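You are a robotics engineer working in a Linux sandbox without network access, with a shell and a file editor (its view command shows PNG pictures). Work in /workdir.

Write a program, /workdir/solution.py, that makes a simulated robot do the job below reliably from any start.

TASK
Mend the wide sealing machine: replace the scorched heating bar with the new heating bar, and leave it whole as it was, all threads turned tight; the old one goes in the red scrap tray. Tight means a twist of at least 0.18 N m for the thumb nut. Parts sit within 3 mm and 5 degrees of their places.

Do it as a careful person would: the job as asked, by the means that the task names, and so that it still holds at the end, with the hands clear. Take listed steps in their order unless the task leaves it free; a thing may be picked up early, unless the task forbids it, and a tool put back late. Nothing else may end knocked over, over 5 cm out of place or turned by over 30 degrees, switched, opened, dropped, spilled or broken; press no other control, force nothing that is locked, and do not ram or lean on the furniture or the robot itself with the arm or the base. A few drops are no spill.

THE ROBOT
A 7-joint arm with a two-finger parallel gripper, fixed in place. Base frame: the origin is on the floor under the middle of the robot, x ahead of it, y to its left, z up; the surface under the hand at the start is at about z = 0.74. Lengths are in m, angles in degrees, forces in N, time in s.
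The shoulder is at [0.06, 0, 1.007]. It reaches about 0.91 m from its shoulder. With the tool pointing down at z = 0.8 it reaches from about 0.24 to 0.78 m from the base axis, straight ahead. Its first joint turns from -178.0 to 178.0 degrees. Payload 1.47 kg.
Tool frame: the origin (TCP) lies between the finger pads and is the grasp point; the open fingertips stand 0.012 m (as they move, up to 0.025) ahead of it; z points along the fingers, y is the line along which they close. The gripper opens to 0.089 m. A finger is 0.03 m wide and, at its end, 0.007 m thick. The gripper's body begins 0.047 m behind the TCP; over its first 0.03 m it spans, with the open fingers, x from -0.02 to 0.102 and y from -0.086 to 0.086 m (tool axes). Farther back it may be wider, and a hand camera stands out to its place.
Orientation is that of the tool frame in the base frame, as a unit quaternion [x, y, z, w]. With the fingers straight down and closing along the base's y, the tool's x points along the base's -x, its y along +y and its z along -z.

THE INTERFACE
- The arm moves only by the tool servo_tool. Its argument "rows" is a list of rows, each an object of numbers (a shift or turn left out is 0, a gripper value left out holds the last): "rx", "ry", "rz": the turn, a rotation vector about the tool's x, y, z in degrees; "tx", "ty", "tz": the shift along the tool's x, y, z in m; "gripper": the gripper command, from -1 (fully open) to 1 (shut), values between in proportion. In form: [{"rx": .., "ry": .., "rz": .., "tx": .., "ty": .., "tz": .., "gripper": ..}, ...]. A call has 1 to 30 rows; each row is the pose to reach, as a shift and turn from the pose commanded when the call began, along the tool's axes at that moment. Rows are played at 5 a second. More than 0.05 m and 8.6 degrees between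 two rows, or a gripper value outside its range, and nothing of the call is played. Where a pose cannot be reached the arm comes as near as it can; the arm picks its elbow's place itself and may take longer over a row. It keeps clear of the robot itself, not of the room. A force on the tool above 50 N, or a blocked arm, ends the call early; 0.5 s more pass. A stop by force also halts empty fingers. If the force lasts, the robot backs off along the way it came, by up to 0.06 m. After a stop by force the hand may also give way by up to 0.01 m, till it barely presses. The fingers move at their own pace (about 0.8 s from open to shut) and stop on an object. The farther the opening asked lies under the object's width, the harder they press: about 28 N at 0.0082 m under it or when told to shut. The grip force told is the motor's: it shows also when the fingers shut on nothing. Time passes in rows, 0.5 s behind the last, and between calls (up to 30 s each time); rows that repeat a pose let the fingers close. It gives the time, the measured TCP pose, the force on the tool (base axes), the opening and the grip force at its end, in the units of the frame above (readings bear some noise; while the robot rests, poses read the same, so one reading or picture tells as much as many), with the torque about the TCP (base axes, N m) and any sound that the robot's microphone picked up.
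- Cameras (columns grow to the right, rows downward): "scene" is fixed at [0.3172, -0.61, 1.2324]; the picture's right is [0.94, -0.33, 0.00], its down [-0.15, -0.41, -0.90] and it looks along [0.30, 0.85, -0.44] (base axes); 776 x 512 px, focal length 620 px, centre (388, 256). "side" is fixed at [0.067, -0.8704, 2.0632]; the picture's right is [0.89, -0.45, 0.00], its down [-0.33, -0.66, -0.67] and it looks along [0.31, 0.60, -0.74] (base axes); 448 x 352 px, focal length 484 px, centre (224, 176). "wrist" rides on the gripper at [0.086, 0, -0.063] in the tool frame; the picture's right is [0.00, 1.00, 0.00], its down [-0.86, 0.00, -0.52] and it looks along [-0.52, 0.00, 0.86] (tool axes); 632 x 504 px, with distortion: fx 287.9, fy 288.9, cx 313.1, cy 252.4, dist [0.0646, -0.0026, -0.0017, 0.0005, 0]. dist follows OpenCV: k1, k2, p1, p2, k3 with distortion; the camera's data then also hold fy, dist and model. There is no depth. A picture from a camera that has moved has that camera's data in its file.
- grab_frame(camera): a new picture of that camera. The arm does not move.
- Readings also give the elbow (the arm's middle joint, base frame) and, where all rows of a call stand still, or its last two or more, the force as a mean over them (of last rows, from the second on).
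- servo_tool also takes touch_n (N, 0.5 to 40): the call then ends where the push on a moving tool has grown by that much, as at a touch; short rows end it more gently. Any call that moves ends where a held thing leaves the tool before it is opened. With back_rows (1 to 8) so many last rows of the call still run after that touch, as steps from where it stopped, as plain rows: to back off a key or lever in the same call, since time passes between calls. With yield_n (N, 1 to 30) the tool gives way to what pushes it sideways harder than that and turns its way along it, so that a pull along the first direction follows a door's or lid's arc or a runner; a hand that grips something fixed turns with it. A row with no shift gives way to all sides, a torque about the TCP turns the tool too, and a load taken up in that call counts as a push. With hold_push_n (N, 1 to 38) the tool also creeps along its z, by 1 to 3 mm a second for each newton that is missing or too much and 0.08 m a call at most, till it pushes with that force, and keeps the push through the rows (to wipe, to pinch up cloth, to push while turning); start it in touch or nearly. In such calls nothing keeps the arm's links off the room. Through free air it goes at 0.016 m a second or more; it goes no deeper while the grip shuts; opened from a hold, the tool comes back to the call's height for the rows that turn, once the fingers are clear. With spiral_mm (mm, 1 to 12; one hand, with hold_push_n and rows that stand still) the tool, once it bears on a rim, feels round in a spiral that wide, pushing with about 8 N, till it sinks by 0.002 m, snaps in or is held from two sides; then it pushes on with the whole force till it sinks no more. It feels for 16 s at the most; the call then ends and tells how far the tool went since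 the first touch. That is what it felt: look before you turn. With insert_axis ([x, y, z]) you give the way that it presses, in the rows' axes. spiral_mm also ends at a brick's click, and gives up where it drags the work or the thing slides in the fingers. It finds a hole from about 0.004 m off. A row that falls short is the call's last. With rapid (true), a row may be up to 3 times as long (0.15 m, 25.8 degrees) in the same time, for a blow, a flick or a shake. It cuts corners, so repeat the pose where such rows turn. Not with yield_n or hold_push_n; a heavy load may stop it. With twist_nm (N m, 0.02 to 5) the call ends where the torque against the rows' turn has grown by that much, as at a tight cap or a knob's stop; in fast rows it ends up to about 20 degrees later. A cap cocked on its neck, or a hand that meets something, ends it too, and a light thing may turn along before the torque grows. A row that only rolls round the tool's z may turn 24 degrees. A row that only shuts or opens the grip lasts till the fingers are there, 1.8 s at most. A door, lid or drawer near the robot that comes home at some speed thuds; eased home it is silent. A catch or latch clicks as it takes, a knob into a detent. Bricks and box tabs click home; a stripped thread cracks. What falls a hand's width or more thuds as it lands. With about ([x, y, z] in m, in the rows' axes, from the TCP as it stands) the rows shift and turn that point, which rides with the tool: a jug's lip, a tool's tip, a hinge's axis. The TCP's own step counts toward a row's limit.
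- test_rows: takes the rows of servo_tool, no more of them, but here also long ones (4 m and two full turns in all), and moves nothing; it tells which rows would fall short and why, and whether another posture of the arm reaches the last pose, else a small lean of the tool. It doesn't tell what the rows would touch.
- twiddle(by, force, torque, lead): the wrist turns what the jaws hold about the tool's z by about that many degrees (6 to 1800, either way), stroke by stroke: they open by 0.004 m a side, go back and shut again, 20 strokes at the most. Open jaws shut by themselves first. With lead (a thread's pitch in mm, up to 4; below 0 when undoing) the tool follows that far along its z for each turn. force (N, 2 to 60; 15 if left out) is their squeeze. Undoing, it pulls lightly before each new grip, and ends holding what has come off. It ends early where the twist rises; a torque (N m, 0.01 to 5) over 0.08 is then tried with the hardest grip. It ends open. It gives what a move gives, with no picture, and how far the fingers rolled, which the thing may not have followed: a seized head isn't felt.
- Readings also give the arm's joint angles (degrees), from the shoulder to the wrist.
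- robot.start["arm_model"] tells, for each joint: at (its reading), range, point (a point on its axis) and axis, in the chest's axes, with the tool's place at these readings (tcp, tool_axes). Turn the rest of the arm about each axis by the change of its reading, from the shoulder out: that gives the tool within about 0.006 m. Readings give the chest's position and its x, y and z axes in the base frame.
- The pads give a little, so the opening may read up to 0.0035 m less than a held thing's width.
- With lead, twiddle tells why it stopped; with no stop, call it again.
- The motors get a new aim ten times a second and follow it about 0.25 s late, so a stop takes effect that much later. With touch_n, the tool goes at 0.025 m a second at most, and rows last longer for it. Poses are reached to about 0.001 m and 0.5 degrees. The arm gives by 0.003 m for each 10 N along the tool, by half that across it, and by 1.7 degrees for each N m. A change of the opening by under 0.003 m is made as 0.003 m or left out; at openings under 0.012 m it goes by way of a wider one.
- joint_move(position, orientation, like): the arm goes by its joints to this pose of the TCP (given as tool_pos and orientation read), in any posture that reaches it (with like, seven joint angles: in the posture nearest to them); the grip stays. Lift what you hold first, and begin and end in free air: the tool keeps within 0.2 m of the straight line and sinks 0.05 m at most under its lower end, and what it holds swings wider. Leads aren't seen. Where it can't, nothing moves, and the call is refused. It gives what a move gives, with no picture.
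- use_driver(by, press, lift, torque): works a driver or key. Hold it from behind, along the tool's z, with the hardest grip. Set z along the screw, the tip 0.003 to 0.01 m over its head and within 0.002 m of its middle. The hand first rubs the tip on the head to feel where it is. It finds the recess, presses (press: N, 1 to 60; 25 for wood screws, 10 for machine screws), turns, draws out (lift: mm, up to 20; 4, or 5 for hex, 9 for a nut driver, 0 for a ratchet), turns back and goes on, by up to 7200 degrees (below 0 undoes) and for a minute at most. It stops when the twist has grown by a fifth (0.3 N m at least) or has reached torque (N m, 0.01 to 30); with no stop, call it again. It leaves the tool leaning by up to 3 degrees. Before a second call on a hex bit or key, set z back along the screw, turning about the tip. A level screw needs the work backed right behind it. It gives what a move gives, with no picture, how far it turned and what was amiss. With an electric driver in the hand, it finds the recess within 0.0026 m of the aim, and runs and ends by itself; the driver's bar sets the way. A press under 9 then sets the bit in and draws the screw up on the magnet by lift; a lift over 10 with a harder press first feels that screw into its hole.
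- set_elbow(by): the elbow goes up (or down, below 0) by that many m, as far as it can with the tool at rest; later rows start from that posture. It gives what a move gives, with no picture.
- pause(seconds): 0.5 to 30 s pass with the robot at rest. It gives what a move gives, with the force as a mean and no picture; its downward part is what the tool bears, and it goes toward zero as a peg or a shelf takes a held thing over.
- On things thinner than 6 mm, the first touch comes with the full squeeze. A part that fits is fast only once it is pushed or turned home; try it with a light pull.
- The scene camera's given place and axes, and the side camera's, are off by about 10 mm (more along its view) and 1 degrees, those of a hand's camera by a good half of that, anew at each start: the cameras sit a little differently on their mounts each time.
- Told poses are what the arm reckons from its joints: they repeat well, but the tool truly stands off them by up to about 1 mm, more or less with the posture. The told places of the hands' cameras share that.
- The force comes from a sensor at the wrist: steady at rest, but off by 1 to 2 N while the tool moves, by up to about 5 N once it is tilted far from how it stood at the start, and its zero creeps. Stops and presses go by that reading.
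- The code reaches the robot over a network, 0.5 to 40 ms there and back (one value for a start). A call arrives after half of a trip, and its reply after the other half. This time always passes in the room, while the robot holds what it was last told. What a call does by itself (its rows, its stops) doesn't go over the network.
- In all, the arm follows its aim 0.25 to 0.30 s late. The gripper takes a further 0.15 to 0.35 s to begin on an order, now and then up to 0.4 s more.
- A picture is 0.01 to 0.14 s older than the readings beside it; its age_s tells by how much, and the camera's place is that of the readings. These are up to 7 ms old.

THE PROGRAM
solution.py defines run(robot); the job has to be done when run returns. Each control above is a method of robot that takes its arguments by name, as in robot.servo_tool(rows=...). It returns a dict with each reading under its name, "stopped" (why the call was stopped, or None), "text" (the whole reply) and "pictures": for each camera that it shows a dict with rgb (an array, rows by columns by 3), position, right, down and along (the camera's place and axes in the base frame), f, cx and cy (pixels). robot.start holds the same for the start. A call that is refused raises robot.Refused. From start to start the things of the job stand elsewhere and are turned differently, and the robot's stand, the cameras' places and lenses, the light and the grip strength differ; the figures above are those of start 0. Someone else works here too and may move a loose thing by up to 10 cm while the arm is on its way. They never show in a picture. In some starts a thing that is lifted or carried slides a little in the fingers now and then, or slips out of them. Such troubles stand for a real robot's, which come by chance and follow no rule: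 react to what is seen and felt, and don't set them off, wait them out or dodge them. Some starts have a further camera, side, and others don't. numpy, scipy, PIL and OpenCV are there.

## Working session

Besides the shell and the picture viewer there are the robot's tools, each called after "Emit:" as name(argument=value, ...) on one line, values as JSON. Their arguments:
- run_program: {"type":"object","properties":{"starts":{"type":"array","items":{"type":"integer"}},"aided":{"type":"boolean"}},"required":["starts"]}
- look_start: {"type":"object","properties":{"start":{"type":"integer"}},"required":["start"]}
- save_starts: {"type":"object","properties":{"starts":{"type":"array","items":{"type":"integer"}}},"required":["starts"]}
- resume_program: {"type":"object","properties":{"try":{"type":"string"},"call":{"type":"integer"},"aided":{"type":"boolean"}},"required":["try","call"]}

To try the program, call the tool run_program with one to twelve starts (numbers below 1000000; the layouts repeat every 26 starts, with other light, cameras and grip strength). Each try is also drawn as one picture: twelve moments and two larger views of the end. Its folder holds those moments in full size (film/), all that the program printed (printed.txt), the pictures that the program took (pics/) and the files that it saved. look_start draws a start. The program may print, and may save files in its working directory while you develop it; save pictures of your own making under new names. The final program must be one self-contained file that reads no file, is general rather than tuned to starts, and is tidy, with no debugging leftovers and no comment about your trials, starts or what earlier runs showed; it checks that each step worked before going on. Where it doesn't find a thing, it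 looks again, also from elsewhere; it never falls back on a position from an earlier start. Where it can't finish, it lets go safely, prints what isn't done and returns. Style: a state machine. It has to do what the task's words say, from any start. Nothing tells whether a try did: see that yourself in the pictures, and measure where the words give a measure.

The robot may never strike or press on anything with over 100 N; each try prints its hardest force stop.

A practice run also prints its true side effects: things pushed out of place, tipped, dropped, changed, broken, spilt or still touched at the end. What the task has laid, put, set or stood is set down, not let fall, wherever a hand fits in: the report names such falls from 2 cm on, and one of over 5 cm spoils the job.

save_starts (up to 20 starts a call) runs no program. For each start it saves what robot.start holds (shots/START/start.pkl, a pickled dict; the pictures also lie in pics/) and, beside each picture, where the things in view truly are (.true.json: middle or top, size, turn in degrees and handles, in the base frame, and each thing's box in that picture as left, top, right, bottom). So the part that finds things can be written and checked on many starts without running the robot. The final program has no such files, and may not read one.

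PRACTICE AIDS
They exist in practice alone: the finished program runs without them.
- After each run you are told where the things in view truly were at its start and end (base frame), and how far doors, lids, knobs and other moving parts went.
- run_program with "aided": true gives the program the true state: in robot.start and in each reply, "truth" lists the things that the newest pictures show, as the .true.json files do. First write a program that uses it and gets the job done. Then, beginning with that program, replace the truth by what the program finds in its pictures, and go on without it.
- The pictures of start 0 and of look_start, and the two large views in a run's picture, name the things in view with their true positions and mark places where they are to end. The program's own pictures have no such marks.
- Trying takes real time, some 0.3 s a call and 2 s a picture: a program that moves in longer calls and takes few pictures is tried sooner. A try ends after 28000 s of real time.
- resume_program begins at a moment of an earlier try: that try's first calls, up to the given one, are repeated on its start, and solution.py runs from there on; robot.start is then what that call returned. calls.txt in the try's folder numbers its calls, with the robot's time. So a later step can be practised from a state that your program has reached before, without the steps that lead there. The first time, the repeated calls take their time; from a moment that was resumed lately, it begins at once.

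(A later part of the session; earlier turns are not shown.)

```bash
cd /workdir; sed -n 1,380p src/c_job.py
```

```text
# ---------------------------------------------------------------------------------------------- the job

class Job:
    """Each state is a method that does one step, checks it, and returns the next state or raises Failed."""

    def __init__(self, robot):
        self.robot = robot
        self.arm = Arm(robot)
        self.mount = np.zeros(6)
        self.table_colour = None
        self.machine = None
        self.calibrated = False
        self.tray = None                # the middle of its rim, and its direction
        self.bars = {}                  # where each bar was last, by its sleeve
        self.grip = None
        self.scrapped = self.seated = self.inspected = False
        self.nuts = ["on", "on"]        # for each stud: on (to be undone), off, started or tight
        self.lifts = [0.0, 0.0]         # how far each nut on a stud stands over its seat
        self.stud = 0
        self.parked = []                # loose nuts that stand ready
        self.stray = None               # where a loose nut that isn't parked was last
        self.nut = self.nut_view = None     # the stray nut as found, and its picture
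        self.nut_in_hand = None         # the top of the held nut's bore, in the tool's axes
        self.nut_spot = None            # where a nut was set down last, and the way in which the table is free there
        self.blocked = []               # grips at which the fingers met something
        self.slides = 0

    # ------------------------------------------------------------------ the course of the job

    def run(self):
        state, troubles = self.next_step, 0
        for _ in range(250):
            if state is None or troubles > 15:
                break
            try:
                state = state()
            except (Failed, self.robot.Refused) as trouble:
                print(f"{state.__name__}: {trouble}")
                state, troubles = self.recover, troubles + 1
        if state is not None:
            self.give_up()

    def next_step(self):
        """Picks the next step from what is done so far."""
        if not self.calibrated:
            return self.find_machine
        if not self.bars:
            return self.survey
        if self.nuts.count("off") > len(self.parked):
            return self.find_nut
        if "on" in self.nuts:
            self.stud = self.nuts.index("on")
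            return self.undo_nut
        if not (self.scrapped and self.seated):
            return self.take_bar
        for wanted, state in (("started", self.tighten_nut), ("off", self.take_nut)):
            if wanted in self.nuts:
                self.stud = self.nuts.index(wanted)
                return state
        return None if self.inspected else self.inspect

    def recover(self):
        """Sets down what is held, notes where it is left, and rises clear."""
        arm = self.arm
        if arm.holding:
            over = arm.aim.at_height(max(arm.aim.position[2], self.table + CARRY + NUT_HEIGHT + NUT_GRIP))
            if self.machine.covers(over.position, 0.05) and arm.feel_to(over, 10):
                arm.glide(over.shifted(-self.machine.back * (0.18 + self.machine.local(over.position)[0])), 0.02, touch_n=10)
            arm.feel_to(arm.aim.at_height(self.table + 0.02), 5)
        if self.grip:
            self.bars[self.sleeve], self.grip = self.grip.bar_at(arm.pose), None
        self.stray = np.r_[arm.pose.position[:2], self.table + NUT_HEIGHT / 2]
        if 0.008 < arm.opening < 0.03:
            arm.release(NUT_OPENING)
        arm.holding = False
        arm.glide(arm.aim.shifted(UP * 0.05), 0.02)
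        arm.go(Pose(within_reach(arm.aim.at_height(self.clear_height).position), arm.aim.yaw))
        return self.next_step

    def give_up(self):
        try:
            self.recover()
        except (Failed, self.robot.Refused):
            self.arm.release(NUT_OPENING)
        steps = (("the old bar in the scrap tray", self.scrapped), ("the new bar on the studs", self.seated),
                 ("both thumb nuts tight", self.nuts == ["tight", "tight"]), ("the last inspection", self.inspected))
        print("Not done:", "; ".join(step for step, done in steps if not done))

    def inspect(self):
        """Looks whether the old bar is still in the tray, and the new one is in its place under both nuts."""
        self.scrapped = self.old_bar_in_tray()
        if not self.scrapped:
            return self.next_step
        view = self.look_over(self.seat().centre, self.machine.yaw + 180, self.clear_height - self.table)
        if not self.shows_on_seat(view, "gold"):
            raise Failed("the new bar doesn't show in its place")
        if any(find_hole(view, top, 0.004, BORE_RADIUS, "nut") is None for top in self.machine.tops):
            raise Failed("a thumb nut doesn't show in its place")
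        self.inspected = True
        print("Done: the old bar is in the scrap tray, the new one is in its place, and both nuts are tight.")
        return self.next_step

    # ------------------------------------------------------------------ looking, and judging poses

    @property
    def table(self):
        return self.machine.table if self.machine else TABLE_GUESS

    @property
    def clear_height(self):
        """A height of the TCP at which the fingers pass over the raised press bar."""
        return self.table + PRESS_TOP + FINGERTIP + 0.025

    def look(self):
        return View(self.arm.picture(), self.mount, self.table_colour)

    def look_over(self, spot, yaw=None, height=0.28):
        """A picture from high up, with a spot of the table in the clear part of it."""
        yaw = min((90.0, 270.0), key=lambda y: abs(y - self.arm.aim.yaw)) if yaw is None else yaw
        position = np.r_[spot[:2], self.table + height] - 0.03 * level(yaw)
        if self.machine:
            position -= self.machine.back * max(self.machine.local(position)[0] - REAR, 0.0)
        self.arm.travel(Pose(within_reach(position), yaw), self.clear_height, opening=FULL_OPENING)
        return self.look()

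    def search(self, first):
        """Pictures of the table round the machine, each with its spot, beginning at a given one."""
        spots = [self.machine.point(back, along, 0) for back, along in
                 ((0, -0.28), (0, 0.28), (-0.12, 0), (0.03, 0), (-0.18, -0.3), (-0.18, 0.3), (0.05, -0.45), (0.05, 0.45))]
        for spot in [first] + sorted(spots, key=lambda s: gap(s, first)):
            yield self.look_over(spot), spot

    def awkwardness(self, pose):
        """A cost for a low pose: beyond reach, near the wrist's limit, at the press bar, far behind, or down on a stud."""
        cost = 100.0 * max(pose.overreach, 0.0) + 10.0 * (gap(pose.position, SHOULDER) < NEAREST)
        cost += 0.05 * max(abs(wrist_angle(pose.position, pose.yaw)) - 160, 0.0)
        cost += 20.0 * (abs(wrist_angle(pose.position, pose.yaw)) > WRIST_LIMIT)
        for back, along, _ in map(self.machine.local, pose.position + HAND_CORNERS @ pose.axes.T):
            cost += 10.0 * (back > PRESS_FRONT and abs(along) < HALF_WIDTH - 0.015) + 10.0 * max(back - REAR - 0.05, 0.0)
        for x, y, z in (self.machine.tops - pose.position) @ pose.axes:
            cost += 3.0 * (-0.03 < x < 0.12 and abs(y) < 0.06 and z < -0.045)
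        return cost

    def crowding(self, view, pose, opening):
        """A cost for what shows, or has been felt, where the open fingers would be."""
        tips = pose.position + FINGERTIP * pose.axes[:, 2]
        patch = Patch(view, tips, (FINGER_WIDTH / 2 + 0.004, 0.05), 0.001, turn_matrix(UP * pose.yaw))
        clutter = patch.seen * (1.0 - patch.shows("table")) * (1.0 - patch.shows("cream") * (tips[2] > self.table + DECK))
        beyond = abs((patch.points - tips) @ level(pose.yaw + 90)) - opening / 2
        felt = sum(gap(other.position, pose.position) < 0.012 and abs(wrap(2 * (other.yaw - pose.yaw))) < 50 for other in self.blocked)
        return 6.0 * clutter[(beyond > -0.001) & (beyond < 0.011)].mean() + 1.5 * clutter[beyond > 0.011].mean() + 3.0 * felt

    def approach(self, goal, opening):
        """Takes the empty hand to a pose: straight if that is close by, else over everything."""
        near = gap(goal.position, self.arm.aim.position) < 0.09 and abs(goal.yaw - self.arm.aim.yaw) < 20
        self.arm.travel(goal, goal.position[2] if near else self.clear_height, opening=opening)

    def carry(self, goal, clearance):
        """Takes the held thing to a pose by way of the machine's front, where it has room to turn."""
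        arm, machine = self.arm, self.machine
        height = goal.position[2] - self.table
        arm.go(replace(arm.aim.at_height(goal.position[2]), lean=goal.lean).reachable(), 0.015)
        if gap(goal.position, arm.aim.position) > 0.06 or abs(goal.yaw - arm.aim.yaw) > 20:
            for pose in (arm.aim, goal):
                back, along, _ = machine.local(pose.position)
                if back > -clearance:
                    arm.go(Pose(machine.point(-clearance, along, height), pose.yaw, goal.lean), 0.025)
        arm.go(goal, 0.025)

    def reach_round(self, pose):
        """Lowers the open fingers round a thing."""
        if not self.arm.feel_to(pose, 6, slack=0.003):
            self.blocked.append(pose)
            raise Failed("something is in the fingers' way")

    # ------------------------------------------------------------------ getting to know the place

    def find_machine(self):
        self.machine = None
        for spot in ((0.55, 0.08), (0.55, -0.15), (0.55, 0.3), (0.4, 0.0), (0.45, -0.4), (0.45, 0.5)):
            for yaw in sorted((90.0, 270.0), key=lambda y: abs(y - self.arm.aim.yaw)):
                view = self.look_over(spot, yaw, height=0.36)
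                self.machine = find_machine(view)
                if self.machine:
                    self.table_colour = view.table_colour
                    return self.calibrate
        raise Failed("the sealing machine wasn't found")

    def calibrate(self):
        """Sees both nuts from several sides and leans, which gives their places and the camera's mount."""
        def sight(view, search):
            bores = [find_hole(view.remount(self.mount), top, search, BORE_RADIUS, "nut") for top in self.machine.tops]
            return [(view, nut, view.project(bore)) for nut, bore in enumerate(bores) if bore is not None]

        def refit():
            if not sightings:
                raise Failed("the thumb nuts don't show")
            self.mount, tops, errors = adjust(sightings, self.mount, self.machine.tops)
            self.machine = Machine(tops)
            return [nut for (_, nut, _), error in zip(sightings, errors) if error < 1.2]

        # Each is: place behind and along the bar, height over the nuts, yaw, tip.
        side = [(0, -0.035, 0.17, 90, 0), (0, -0.035, 0.045, 90, 0), (0, -0.12, 0.15, 90, -20), (0, 0.04, 0.19, 90, 20)]
        stations = side + [(0, 0, 0.17, 180, 0), (-0.045, 0, 0.19, 180, 15)]
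        stations += [(back, -along, height, 360 - yaw, tip) for back, along, height, yaw, tip in side[::-1]]
        views, sightings = [], []
        for back, along, height, yaw, tip in stations[::-1] if self.arm.aim.yaw > 180 else stations:
            goal = Pose.tipped(self.machine.point(back, along, NUT_TOP + height), self.machine.yaw + yaw, tip)
            self.arm.travel(goal, self.clear_height, opening=0.06)
            views.append(self.look())
            sightings += sight(views[-1], 0.02)
            refit()
        for search in (0.006, 0.004):
            sightings = [sighting for view in views for sighting in sight(view, search)]
            good = refit()
        if min(good.count(0), good.count(1)) < 5:
            raise Failed("the pictures of the thumb nuts don't agree")
        self.calibrated = True
        return self.next_step

    def survey(self):
        """Makes sure that the tray and the new bar are there before anything is taken apart."""
        self.locate_tray()
        self.bars = {"gold": self.locate_bar("gold", self.machine.point(0, -0.28, 0))[0], "scorched": self.seat()}
        return self.next_step

    def locate_tray(self):
        """Finds the tray; returns the picture that shows it."""
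        for view, spot in self.search(self.tray[0] if self.tray else self.machine.point(0, 0.28, 0)):
            tray = find_tray(view, np.r_[spot[:2], self.table + TRAY_RIM], 0.36)
            if tray and gap(tray[0], spot) > 0.08:
                view = self.look_over(tray[0])
                tray = find_tray(view, tray[0], 0.25)
            if tray:
                self.tray = tray
                return view
        raise Failed("the scrap tray wasn't found")

    def shows_on_seat(self, view, sleeve):
        seat = self.seat()
        return Patch(view, seat.centre, (0.09, 0.009), 0.002, seat.axes).shows(sleeve).mean() > 0.5

    def bar_in(self, view, spot, sleeve):
        """The bar with this sleeve, if it lies near a spot in the picture; or None."""
        seat = self.seat()
        ends = [Patch(view, seat.point(s), (0.003, 0.008), 0.001, seat.axes).shows("silver").mean() for s in (-0.107, 0.107)]
        if sleeve == "scorched" and self.shows_on_seat(view, sleeve) and min(ends) > 0.4:
            return seat
        for height in (0.017, 0.045, 0.075):
            for guess in find_bars(view, np.r_[spot[:2], self.table + height], 0.33, sleeve)[:2]:
                bar = fit_bar(view, guess, sleeve)
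                if bar and 0.005 < bar.centre[2] - self.table < 0.11 and abs(bar.axes[2, 0]) < 0.45:
                    return bar
        return None

    def locate_bar(self, sleeve, first):
        """The bar with this sleeve, and a picture from over it."""
        for view, spot in self.search(first):
            bar = self.bar_in(view, spot, sleeve)
            if bar and gap(bar.centre, spot) > 0.05:
                view = self.look_over(bar.centre)
                bar = self.bar_in(view, bar.centre, sleeve)
            if bar:
                return bar, view
        raise Failed(f"the {'new' if sleeve == 'gold' else 'old'} heating bar wasn't found")

    # ------------------------------------------------------------------ nuts on the studs

    def stroke(self):
        """The least and the greatest yaw for turning the present nut, with the camera off the press bar."""
        straight = wrist_angle(self.machine.tops[self.stud], 0.0)
        if self.stud == 0:
            return max(self.machine.yaw + 10, straight - WRIST_LIMIT + 10), self.machine.yaw + 140
        return self.machine.yaw + 220, min(self.machine.yaw + 350, straight + WRIST_LIMIT - 10)

    def roll(self, start, yaw, step):
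        """Steps that turn the tool about the present stud's axis and follow its thread."""
        count = max(1, int(np.ceil(abs(yaw - start.yaw) / step)))
        turns = (yaw - start.yaw) * np.arange(1, count + 1) / count
        return [(start.turned(UP * turn, self.machine.tops[self.stud]).shifted(UP * PITCH * turn / 360), None) for turn in turns]

    def nut_pose(self, yaw):
        """The tool's pose for holding the nut on the present stud."""
        return Pose(self.machine.stud(self.stud, NUT_TOP + NUT_GRIP + max(self.lifts[self.stud], 0.0)), yaw)

    def reach_stud(self, yaw):
        """Brings the fingers round the nut on the present stud, unless they are there."""
        pose = self.nut_pose(yaw)
        if np.linalg.norm(self.arm.pose.position - pose.position) < 0.008:
            return
        self.approach(pose.shifted(UP * 0.035), NUT_OPENING)
        if find_hole(self.look(), pose.position - UP * NUT_GRIP, 0.01, BORE_RADIUS, "nut") is None:
            if self.lifts[self.stud] > THREAD - 0.002:
                self.nuts[self.stud] = "off"
            raise Failed("no thumb nut shows on its stud")
        self.reach_round(pose)

    def new_hold(self, yaw):
        """Steps that let go of the nut on the stud and turn back to a yaw."""
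        start = self.arm.aim.at_height(self.nut_pose(yaw).position[2])
        count = max(1, int(np.ceil(abs(yaw - start.yaw) / 23.0)))
        back = [(self.nut_pose(y), None) for y in np.linspace(start.yaw, yaw, count + 1)]
        return [(start, None), (start, NUT_OPENING)] + back + back[-1:]

    def screw(self, yaw, step, before=(), rest=0, **options):
        """After some steps, if any, turns the gripped nut to a yaw; returns why that stopped, or None."""
        arm = self.arm
        start = before[-1][0] if before else arm.aim
        turn = self.roll(start, yaw, step)
        stopped = arm.play(list(before) + turn + turn[-1:] * rest, **options)
        if not arm.grips(2 * NUT_RADIUS):
            raise Failed("the fingers lost the thumb nut")
        self.lifts[self.stud] = min(self.lifts[self.stud] + PITCH * (arm.aim.yaw - start.yaw) / 360, THREAD + 0.001)
        return stopped

    def comes_off(self):
        """A light pull on the held nut; tells whether it followed. The pull is left on."""
        z = self.arm.pose.position[2]
        self.arm.play([(self.arm.aim.at_height(z + 0.003), None)] * 2)
        return self.arm.pose.position[2] - z > 0.0013

    def undo_nut(self):
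        first, last = self.stroke()
        self.reach_stud(first)
        for _ in range(40):
            self.screw(last, 23.0, before=self.new_hold(first) + [(self.nut_pose(first), 0.0)])
            if self.comes_off() and self.comes_off():
                self.nuts[self.stud], self.arm.holding = "off", True
                return self.park_nut
        raise Failed("the thumb nut doesn't come off")

    def start_nut(self):
        """Puts the held nut on its stud, and turns it till it holds against a light pull."""
        arm = self.arm
        last, first = self.stroke()
        on_tip = Pose(self.machine.stud(self.stud, STUD_TIP + NUT_HEIGHT), first)
        self.carry(on_tip.shifted(UP * (CARRY - STUD_TIP) - on_tip.axes @ self.nut_in_hand), 0.0)
        bore = self.held_bore()
        if (bore is None or np.linalg.norm(bore - self.nut_in_hand) > 0.0008) and self.slides < 3:
            print("start_nut: the nut has slid in the fingers")
            self.slides += 1
            return self.park_nut
        on_tip = on_tip.shifted(-on_tip.axes @ (self.nut_in_hand if bore is None else bore))
        arm.go(on_tip.shifted(UP * 0.003), 0.004)
        arm.feel_to(on_tip.shifted(-UP * 0.01), 4)
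        if on_tip.position[2] - arm.pose.position[2] < 0.003:
            arm.play([(arm.aim, None)] * 10, hold_push_n=5, spiral_mm=4)
        if on_tip.position[2] - arm.pose.position[2] < 0.003:
            raise Failed("the thumb nut doesn't go on its stud")
        for _ in range(4):
            self.screw(last, 12.0, hold_push_n=4)
            self.lifts[self.stud] = arm.pose.position[2] - on_tip.position[2] + STUD_TIP + NUT_HEIGHT - NUT_TOP
            if not self.comes_off():
                self.nuts[self.stud], arm.holding, self.slides = "started", False, 0
                return self.tighten_nut
            arm.play(self.roll(arm.aim, first, 23.0))
        raise Failed("the thumb nut doesn't catch its thread")

    def tighten_nut(self):
        """Runs the nut down till it bears on the bar."""
        last, first = self.stroke()
        self.reach_stud(first)
        for _ in range(40):
            self.arm.play(self.new_hold(first) + [(self.nut_pose(first), 0.0)])
            if self.screw(last, 20.0, twist_nm=0.15):
                return self.snug_nut
        self.nuts[self.stud], self.lifts[self.stud] = "on", THREAD
        raise Failed("the thumb nut turns without getting tight")

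    def snug_nut(self):
        """Turns the nut on in small steps, reading the twist at rest, and lets go with the twist still on."""
        arm = self.arm
        last, first = self.stroke()
        arm.play(self.new_hold(first))
        zero, most = arm.twist, 0.0
        arm.play([(arm.aim, 0.0)])
        while most < TIGHT and arm.aim.yaw > last + 8:
            self.screw(arm.aim.yaw - np.clip((TIGHT - arm.twist + zero) / 0.025, 3.0, 8.0), 4.0, rest=2)
```

```bash
cd /workdir; sed -n 381,730p src/c_job.py; cat src/z_dev.py
```

```text
            most = max(most, arm.twist - zero)
            if first - arm.aim.yaw > 40 and most < 0.08:
                return self.tighten_nut
        arm.release(NUT_OPENING)
        if most < TIGHT_ENOUGH:
            raise Failed("the thumb nut isn't tight yet")
        if self.lifts[self.stud] > 0.002:
            self.nuts[self.stud] = "on"
            raise Failed("the thumb nut binds before it is home")
        print(f"Thumb nut {self.stud + 1} is tight at {most:.2f} N m.")
        self.nuts[self.stud] = "tight"
        arm.go(self.nut_pose(arm.aim.yaw).shifted(UP * 0.04))
        return self.next_step

    # ------------------------------------------------------------------ loose nuts

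    def free_spot(self, view, wanted, span=0.0):
        """A bare spot in front of the machine, near a wanted one and bare for a span along the machine; and its merit."""
        patch = Patch(view, wanted, 0.27, 0.003, np.c_[self.machine.along, self.machine.back, UP])
        room = cv2.distanceTransform(np.pad(patch.shows("table").astype(np.uint8), 1), cv2.DIST_L2, 3)[1:-1, 1:-1] * patch.grain
        room = np.min([np.roll(room, -round(shift / patch.grain), axis=1) for shift in np.linspace(0.0, span, 7)], axis=0)
        merit = np.minimum(room, 0.045) - 0.1 * np.linalg.norm(patch.points - wanted, axis=-1)
        merit[((patch.points - wanted) @ self.machine.back > 0.004) | (room < 0.03)] = -np.inf
        return patch.points[np.unravel_index(merit.argmax(), merit.shape)], merit.max()

    def lift_nut(self):
        if not self.arm.feel_to(self.arm.aim.at_height(self.table + CARRY + NUT_HEIGHT + NUT_GRIP), 8):
            raise Failed("the thumb nut is caught on something")

    def set_nut_down(self, spot, yaw, free_way=None):
        """Takes the lifted nut to a spot and sets it down there."""
        arm = self.arm
        rest = Pose(spot + UP * (NUT_HEIGHT + NUT_GRIP), yaw)
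        self.carry(rest.shifted(UP * CARRY), 0.07)
        arm.go(rest.shifted(UP * 0.014), 0.02)
        arm.feel_to(rest.shifted(-UP * 0.003), 3.5)
        arm.release(NUT_OPENING)
        arm.go(rest.shifted(UP * 0.04), 0.02)
        self.stray, self.nut_spot = spot + UP * NUT_HEIGHT / 2, (spot, free_way)

    def park_nut(self):
        """Stands the held nut in front of the machine."""
        wanted, yaw = self.machine.point(PARKING, 0.07 * (2 * self.stud - 1), 0), self.machine.yaw + 90 + 180 * self.stud
        self.lift_nut()
        self.carry(Pose(wanted + UP * (CARRY + NUT_HEIGHT + NUT_GRIP), yaw), 0.07)
        spot, merit = self.free_spot(self.look(), wanted)
        if np.isinf(merit):
            raise Failed("there is no room to set a thumb nut down")
        self.set_nut_down(spot, yaw)
        return self.find_nut

    def nut_in(self, view, near, search, least):
        """The stray nut, if it shows near the line of sight to a point; or None."""
        known = self.parked + [top for top, state in zip(self.machine.tops, self.nuts) if state != "off"]
        best, best_score = None, least
        for support in (0.0, BAR_HEIGHT, DECK, SEAT + BAR_HEIGHT, SEAT + BAR_HEIGHT + THREAD):
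            nut, score = fit_nut(view, near, self.table + support, search)
            if nut and all(gap(nut.centre, other) > 0.02 for other in known):
                score -= 4.0 * abs(support - self.machine.height_at(nut.centre))
                if score > best_score:
                    best, best_score = nut, score
        return best

    def examine(self, place):
        """Looks straight down on a place from near; tells whether the stray nut lies there."""
        above = np.r_[place[:2], self.table + 0.13 + self.machine.height_at(place)]
        yaws = self.arm.aim.yaw + np.arange(-330, 331, 30)
        poses = [Pose(above + 0.07 * level(yaw), yaw) for yaw in yaws]
        pose = min(poses, key=lambda p: self.awkwardness(p) + 0.001 * abs(p.yaw - self.arm.aim.yaw))
        if self.awkwardness(pose) > 5:
            return False
        self.approach(pose.reachable(), 0.06)
        self.nut_view = self.look()
        self.nut = nut = self.nut_in(self.nut_view, place, 0.02, 0.74)
        if nut and nut.upright:
            return find_hole(self.nut_view, nut.centre + UP * NUT_HEIGHT / 2, 0.004, BORE_RADIUS, "nut") is not None
        return nut is not None

    def find_nut(self):
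        """Looks for a loose nut that isn't parked, first where one was last."""
        if self.examine(self.stray):
            return self.sort_nut
        for view, spot in self.search(self.stray):
            knobs = dark_knobs(view, np.r_[spot[:2], self.table + 0.012], 0.3)
            for knob in sorted(filter(view.clear_of_fingers, knobs), key=lambda k: gap(k, self.stray)):
                nut = self.nut_in(view, knob, 0.012, 0.7)
                if nut and self.examine(nut.centre):
                    return self.sort_nut
        raise Failed("a thumb nut wasn't found")

    def sort_nut(self):
        """Decides what the found nut needs: nothing, a turn towards upright, or a better place first."""
        nut = self.nut
        self.stray = nut.centre
        if self.nut_spot and gap(nut.centre, self.nut_spot[0]) < 0.015 and nut.support < self.table + DECK:
            free_way = self.nut_spot[1]
            if nut.upright:
                self.parked.append(np.r_[nut.centre[:2], self.table + NUT_HEIGHT])
                self.nut_spot = None
                return self.next_step
            if free_way is not None and (not nut.on_side or nut.axis @ free_way > 0.9):
                return self.turn_nut
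        return self.move_nut

    def turning_place(self):
        """A spot where a nut can be turned over, and the way in which the table is free for the hand's camera."""
        wanted = self.machine.point(PARKING, 0, 0)
        view = self.look_over(wanted, self.machine.yaw + 180, 0.33)
        places = [(*self.free_spot(view, wanted, 0.12 * side), side * self.machine.along) for side in (-1, 1)]
        spot, merit, free_way = max(places, key=lambda place: place[1])
        if np.isinf(merit):
            raise Failed("there is no room to turn a thumb nut over")
        return spot, free_way

    def move_nut(self):
        """Takes the stray nut as it lies, to be parked or to be turned over."""
        nut, view = self.nut, self.nut_view
        spot, free_way = (None, None) if nut.upright else self.turning_place()
        position = np.r_[nut.centre[:2], nut.support + NUT_HEIGHT + NUT_GRIP]
        yaws = heading(nut.axis) + np.array([0, 180]) if nut.on_side else np.arange(0, 360, 15)
        poses = [Pose(position, y) for yaw in yaws for y in wrist_yaws(position, yaw)]
        pose = min(poses, key=lambda p: self.crowding(view, p, NUT_OPENING) + self.awkwardness(p) + 0.001 * abs(p.yaw - 180))
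        if self.awkwardness(pose) > 5:
            raise Failed("a thumb nut lies out of reach")
        self.approach(pose.shifted(UP * 0.03), NUT_OPENING)
        self.reach_round(pose)
        self.arm.take(2 * NUT_RADIUS)
        if nut.upright:
            return self.park_nut
        self.lift_nut()
        yaw = heading(free_way) + pose.yaw - heading(nut.axis) if nut.on_side else heading(-free_way)
        self.set_nut_down(spot, wrist_yaws(spot, yaw)[0], free_way)
        return self.find_nut

    def turn_nut(self):
        """Gives the nut a quarter turn, from upside down onto its side, or from there to upright."""
        arm, nut = self.arm, self.nut
        yaw = wrist_yaws(nut.centre, heading(-(nut.axis if nut.on_side else self.nut_spot[1])))[0]
        before, after = (NUT_RADIUS, NUT_HEIGHT / 2) if nut.on_side else (NUT_HEIGHT / 2, NUT_RADIUS)

        def pinch(height, tip):
            pose = Pose.tipped(np.r_[nut.centre[:2], self.table + height], yaw, tip)
            return pose.shifted(-pose.axes @ NUT_PINCH)

        def swing(height, first, last):
            arm.play([(pinch(height, tip), None) for tip in np.r_[np.linspace(first, last, 11), last]])

        self.approach(pinch(before + 0.04, 0), NUT_OPENING)
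        swing(before + 0.04, 0, -32)
        self.reach_round(pinch(before, -32))
        arm.take(2 * NUT_RADIUS)
        arm.go(pinch(before + 0.015, -32), 0.008)
        swing(before + 0.015, -32, 48)
        arm.feel_to(pinch(after - 0.002, 48), 4)
        arm.release(NUT_OPENING)
        arm.go(pinch(after + 0.04, 48), 0.01)
        swing(after + 0.04, 48, 0)
        return self.find_nut

    def held_bore(self):
        """The top of the held nut's bore in the tool's axes, taken to be as deep in the fingers as at first; or None."""
        view, pose = self.look(), self.arm.pose
        bore = find_hole(view, pose.position + pose.axes @ self.nut_in_hand, 0.008, BORE_RADIUS, "nut")
        return None if bore is None else pose.axes.T @ (bore - pose.position)

    def take_nut(self):
        """Takes the parked nut that is nearest to the present stud."""
        arm = self.arm
        self.parked.sort(key=lambda top: -gap(top, self.machine.tops[self.stud]))
        self.stray = top = self.parked.pop()
        yaw = self.machine.yaw + 90 + 180 * self.stud
        self.approach(Pose(top + UP * 0.04, yaw), NUT_OPENING)
        top = find_hole(self.look(), top, 0.008, BORE_RADIUS, "nut")
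        if top is None:
            raise Failed("a thumb nut has gone from its place")
        self.reach_round(Pose(top + UP * NUT_GRIP, yaw))
        arm.take(2 * NUT_RADIUS)
        self.nut_in_hand = arm.pose.axes.T @ (top - arm.pose.position)
        bore = self.held_bore()
        if bore is None:
            raise Failed("the thumb nut doesn't stand straight in the fingers")
        self.nut_in_hand = bore
        return self.start_nut

    # ------------------------------------------------------------------ the bars

    @property
    def sleeve(self):
        """The sleeve of the bar whose turn it is."""
        return "gold" if self.scrapped else "scorched"

    def seat(self):
        """A bar in its place on the machine."""
        return Bar.lying(self.machine.point(0, 0, SEAT + BAR_HEIGHT), self.machine.along)

    def destination(self):
        """The bar whose turn it is, at carrying height over where it is to go."""
        return (self.seat() if self.scrapped else Bar.lying(*self.tray)).at_height(self.table + CARRY + BAR_HEIGHT)

    def best_way(self, grip, target):
        """The easier way round of putting a bar, held so, at a target: its cost, the bar as it then lies, and the tool's pose."""
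        ways = []
        for lying in (target, target.reversed()):
            pose = grip.pose_for(lying)
            for yaw in wrist_yaws(pose.position, pose.yaw):
                turned = replace(pose, yaw=yaw)
                ways.append((self.awkwardness(turned) + 0.001 * abs(yaw - grip.pose.yaw), lying, turned))
        return min(ways, key=lambda way: way[0])

    def choose_grip(self, view, bar):
        """The freest way of holding a bar that also gets it to its destination."""
        target, grips = self.destination(), []
        for lying, offset, tip in product((bar, bar.reversed()), np.arange(0.02, 0.081, 0.005), (0, -8, 8, -15, 15, -22, 22)):
            axes = lying.axes * [1.0, -1.0, -1.0] @ turn_matrix([0.0, tip, 0.0])
            pose = Pose.from_axes(lying.point(offset, 0, BAR_GRIP) + 0.00015 * abs(tip) * UP, axes, 180.0)
            for yaw in wrist_yaws(pose.position, pose.yaw):
                grip = Grip(lying, replace(pose, yaw=yaw))
                cost = 10.0 * abs(offset - BAR_OFFSET) + 0.03 * abs(tip) + self.crowding(view, grip.pose, BAR_OPENING)
                cost += self.awkwardness(grip.pose) + self.awkwardness(grip.pose.at_height(target.centre[2] + BAR_GRIP))
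                grips.append((cost + self.best_way(grip, target)[0], grip))
        return min(grips, key=lambda grip: grip[0])[1]

    def take_bar(self):
        """Finds the bar whose turn it is, takes it and lifts it clear."""
        arm = self.arm
        if not self.scrapped:
            self.locate_tray()
        bar, view = self.locate_bar(self.sleeve, self.bars[self.sleeve].centre)
        self.bars[self.sleeve] = bar
        loose, grip = bar.distance(self.seat()) > 1e-6, self.choose_grip(view, bar)
        self.approach(grip.pose.shifted(UP * 0.075).reachable(), BAR_OPENING)
        for height in (0.025, 0.0):
            if loose:
                bar = fit_bar(self.look(), grip.bar, self.sleeve)
                if bar is None or bar.distance(grip.bar) > 0.015:
                    raise Failed("the heating bar isn't where it was")
                grip = Grip(bar, grip.pose_for(bar))
            self.reach_round(grip.pose.shifted(UP * height))
        arm.take(BAR_WIDTH)
        self.grip = Grip(grip.bar, arm.pose)
        if not arm.feel_to(arm.aim.shifted(UP * (CARRY - SEAT)), 10):
            raise Failed("the heating bar is caught on something")
        return self.seat_new_bar if self.scrapped else self.scrap_old_bar

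    def held_bar(self, view=None):
        """The held bar's pose now, from a new picture."""
        view, pose = view or self.look(), self.arm.pose
        bar = fit_bar(view, self.grip.bar_at(pose), self.sleeve, 0.03, pose.position)
        if bar is None:
            raise Failed("the heating bar doesn't show in the fingers")
        self.grip = Grip(bar, pose)
        return bar

    def carry_bar(self, short=0.0):
        """Takes the held bar over its destination, or so far towards the camera from it; returns how it is to lie there."""
        offset = gap(self.held_bar().centre, self.arm.pose.position)
        _, target, pose = self.best_way(self.grip, self.destination())
        self.carry(pose.shifted(short * target.axes[:, 0]).reachable(), 0.07 + offset)
        return target

    def let_bar_go(self):
        arm = self.arm
        self.bars[self.sleeve], self.grip = self.grip.bar_at(arm.pose), None
        arm.release(BAR_OPENING)
        arm.go(arm.aim.shifted(UP * 0.05).reachable(), 0.02)

    def scrap_old_bar(self):
        arm = self.arm
        for _ in range(4):
            target = self.carry_bar(short=0.05)
            view = self.look()
            self.held_bar(view)
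            self.tray = find_tray(view, self.tray[0], 0.3, least=0.1) or self.tray
            if min(target.distance(way) for way in (self.destination(), self.destination().reversed())) > 0.012:
                continue
            rest = self.grip.pose_for(target.at_height(self.table + TRAY_FLOOR + BAR_HEIGHT)).reachable()
            arm.go(self.grip.pose_for(target).reachable(), 0.025)
            arm.go(rest.shifted(UP * (TRAY_RIM + 0.01)).reachable(), 0.02)
            if arm.feel_to(rest.shifted(-UP * 0.003), 5, slack=0.012):
                self.let_bar_go()
                self.scrapped = self.old_bar_in_tray()
                if not self.scrapped:
                    raise Failed("the old bar doesn't lie in the tray")
                return self.next_step
        raise Failed("the old bar doesn't go down into the tray")

    def old_bar_in_tray(self):
        view = self.locate_tray()
        middle, direction = self.tray
        bar = self.bar_in(view, middle, "scorched")
        if bar is None:
            return False
        self.bars["scorched"] = bar
        ends = (np.array([bar.point(s * BAR_LENGTH / 2) for s in (-1, 1)]) - middle) @ Bar.lying(middle, direction).axes
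        return bool((abs(ends[:, :2]) < [TRAY_LENGTH / 2 + 0.003, TRAY_WIDTH / 2]).all() and (ends[:, 2] < 0.002).all())

    def line_up(self, target):
        """Brings the held bar to a pose, as nearly as the joints allow; each try comes from the same side."""
        arm = self.arm
        bias, twist = np.zeros(3), 0.0
        for _ in range(6):
            goal = self.grip.pose_for(target)
            goal = replace(goal, position=goal.position + bias, yaw=goal.yaw + twist)
            arm.go(replace(goal, position=goal.position + [-0.003, 0.003, 0.004], yaw=goal.yaw + 1.5), 0.01)
            arm.play([(goal, None)] * 2)
            bar = self.held_bar()
            if bar.distance(target) < 0.0015 and all(gap(bar.point(s), target.point(s)) < 0.0005 for s in (-HOLE_OFFSET, HOLE_OFFSET)):
                return
            reached, wanted = arm.pose, self.grip.pose_for(target)
            bias = np.clip(bias + 0.7 * (wanted.position - reached.position), -0.002, 0.002)
            twist = np.clip(twist + 0.7 * (wanted.yaw - reached.yaw), -1.0, 1.0)

    def seat_new_bar(self):
        """Gets both holes of the held bar over the studs' tips."""
        arm = self.arm
        target = self.carry_bar()
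        self.held_bar()
        on_tips = self.table + STUD_TIP + BAR_HEIGHT
        for along, across in ((0, 0), (0, 0), (0.001, 0), (-0.001, 0), (0, 0.001), (0, -0.001)):
            self.line_up(Bar(target.point(along, across), target.axes).at_height(on_tips + 0.003))
            start = arm.aim
            arm.glide(start.shifted(-UP * 0.009), 0.0015, touch_n=10)
            bar = self.held_bar()
            if all(bar.point(s)[2] < on_tips - 0.003 for s in (-HOLE_OFFSET, HOLE_OFFSET)):
                return self.lower_new_bar
            arm.go(start.shifted(UP * 0.008), 0.004)
            self.held_bar()
        raise Failed("the new bar doesn't go on the studs")

    def lower_new_bar(self):
        """Slides the bar down the studs, lets go, and looks whether it is home."""
        arm, bar = self.arm, self.grip.bar
        seat = min((self.seat(), self.seat().reversed()), key=bar.distance)
        arm.feel_to(arm.aim.shifted(UP * (seat.centre[2] - bar.centre[2] - 0.003)), 6)
        self.let_bar_go()
        bar = fit_bar(self.look(), seat, "gold")
        if bar is None or bar.distance(seat) > 0.002:
            raise Failed("the new bar isn't home")
        self.seated = True
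        return self.next_step


def run(robot):
    Job(robot).run()


# ---- development wrapper
import pickle as _pk, time as _tm, os as _os, traceback as _tb, base64 as _b64, copy as _copy
class _Spy:
    def __init__(s,robot):
        s.r=robot; s.start=robot.start if 'tool_pos' in robot.start else robot.pause(seconds=0.5); s.Refused=robot.Refused; s.n=0; s.log=[]; s.truth=robot.start.get('truth',[]); s.job=None; s.reply=robot.start
    def servo_tool(s,**kw):
        s.n+=1; L=s.reply=s.r.servo_tool(**kw); s.truth=L.get('truth',s.truth)
        known={'stopped','text','time_s','tool_pos','orientation','ft_force','ft_torque','grip_width','finger_force','joint angles','elbow','chest position','chest axes','truth','pictures','mean force',"joints allow a turn about the tool's z of",'the tool went since the first touch'}
        extra={k:v for k,v in L.items() if k not in known and not k.startswith('stopped')}
        st=L['stopped']
        if extra or (st and not any(w in st for w in ('as much as was asked','amount asked','sank and bears'))): print('   !!',s.n,L['time_s'],L['tool_pos'],L['grip_width'],(st or '')[:70],extra or '')
        s.log.append(('move',s.n,{k:v for k,v in L.items() if k not in('pictures','text')},{k:v for k,v in kw.items() if k!='rows'}))
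        return L
    def grab_frame(s,**kw):
        s.n+=1; L=s.r.grab_frame(**kw); s.truth=L.get('truth',s.truth)
        p=dict(L['pictures'][kw['camera']]); p['png']=cv2.imencode('.png',p.pop('rgb'))[1]
        import sys
        f=sys._getframe(1); names=[]
        while f and len(names)<5: names.append(f.f_code.co_name); f=f.f_back
        s.log.append(('pic',s.n,p,names,L.get('truth'),s.job.mount.copy(),s.job.table_colour,s.job.machine and s.job.machine.tops.copy()))
        return L
    def __getattr__(s,k):
        s.n+=1; return getattr(s.r,k)
_STATES='find_machine calibrate survey undo_nut park_nut find_nut move_nut turn_nut take_nut start_nut tighten_nut snug_nut take_bar scrap_old_bar seat_new_bar lower_new_bar inspect recover'.split()
def _enc(o):
    if isinstance(o,(Pose,Bar,Grip,Nut,Machine)): return ('@',type(o).__name__,{k:_enc(v) for k,v in vars(o).items()})
    if isinstance(o,View): return None
    if isinstance(o,dict): return {k:_enc(v) for k,v in o.items()}
    if isinstance(o,(list,tuple)): return type(o)(_enc(v) for v in o)
    return _copy.deepcopy(o)
def _dec(o):
    if isinstance(o,tuple) and len(o)==3 and isinstance(o[0],str) and o[0]=='@': return globals()[o[1]](**{k:_dec(v) for k,v in o[2].items()})
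    if isinstance(o,dict): return {k:_dec(v) for k,v in o.items()}
    if isinstance(o,(list,tuple)): return type(o)(_dec(v) for v in o)
    return o
def _snap(job):
    return _enc({'job':{k:v for k,v in vars(job).items() if k not in ('robot','arm') and not callable(v)},'arm':{k:v for k,v in vars(job.arm).items() if k not in ('robot',)} | {'reply':{k:v for k,v in job.arm.reply.items() if k not in ('pictures','text')}}})
def _restore(job,spy,blob):
    n,name,d=_pk.loads(_b64.b64decode(blob)); d=_dec(d)
    vars(job).update(d['job']); vars(job.arm).update(d['arm']); spy.n=n
    return name
def run(robot):
    t0=_tm.time()
    spy=_Spy(robot); job=Job(spy); spy.job=job; spy.line=[]
    np.set_printoptions(suppress=True,linewidth=200)
    for n in _STATES:
        def mk(f,n=n):
            def g(*a,**k):
                spy.log.append(('state',spy.n,n,_snap(job))); spy.line.append(f'{n}@{spy.n}')
                return f(*a,**k)
            g.__name__=n; return g
        setattr(job,n,mk(getattr(job,n)))
    try:
        _dev(job,spy)
    except Exception:
        print(_tb.format_exc())
    _pk.dump(spy.log,open('log.pkl','wb'))
    open('states.txt','w').write(' '.join(spy.line)+'\n')
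    print('real',round(_tm.time()-t0),'calls',spy.n,'sim',spy.reply.get('time_s'))
def _first(job,name):
    orig=job.next_step; todo=[getattr(job,name)]
    def next_step():
        return todo.pop() if todo else orig()
    job.next_step=next_step
def _dev(job,spy):
    job.run()
```

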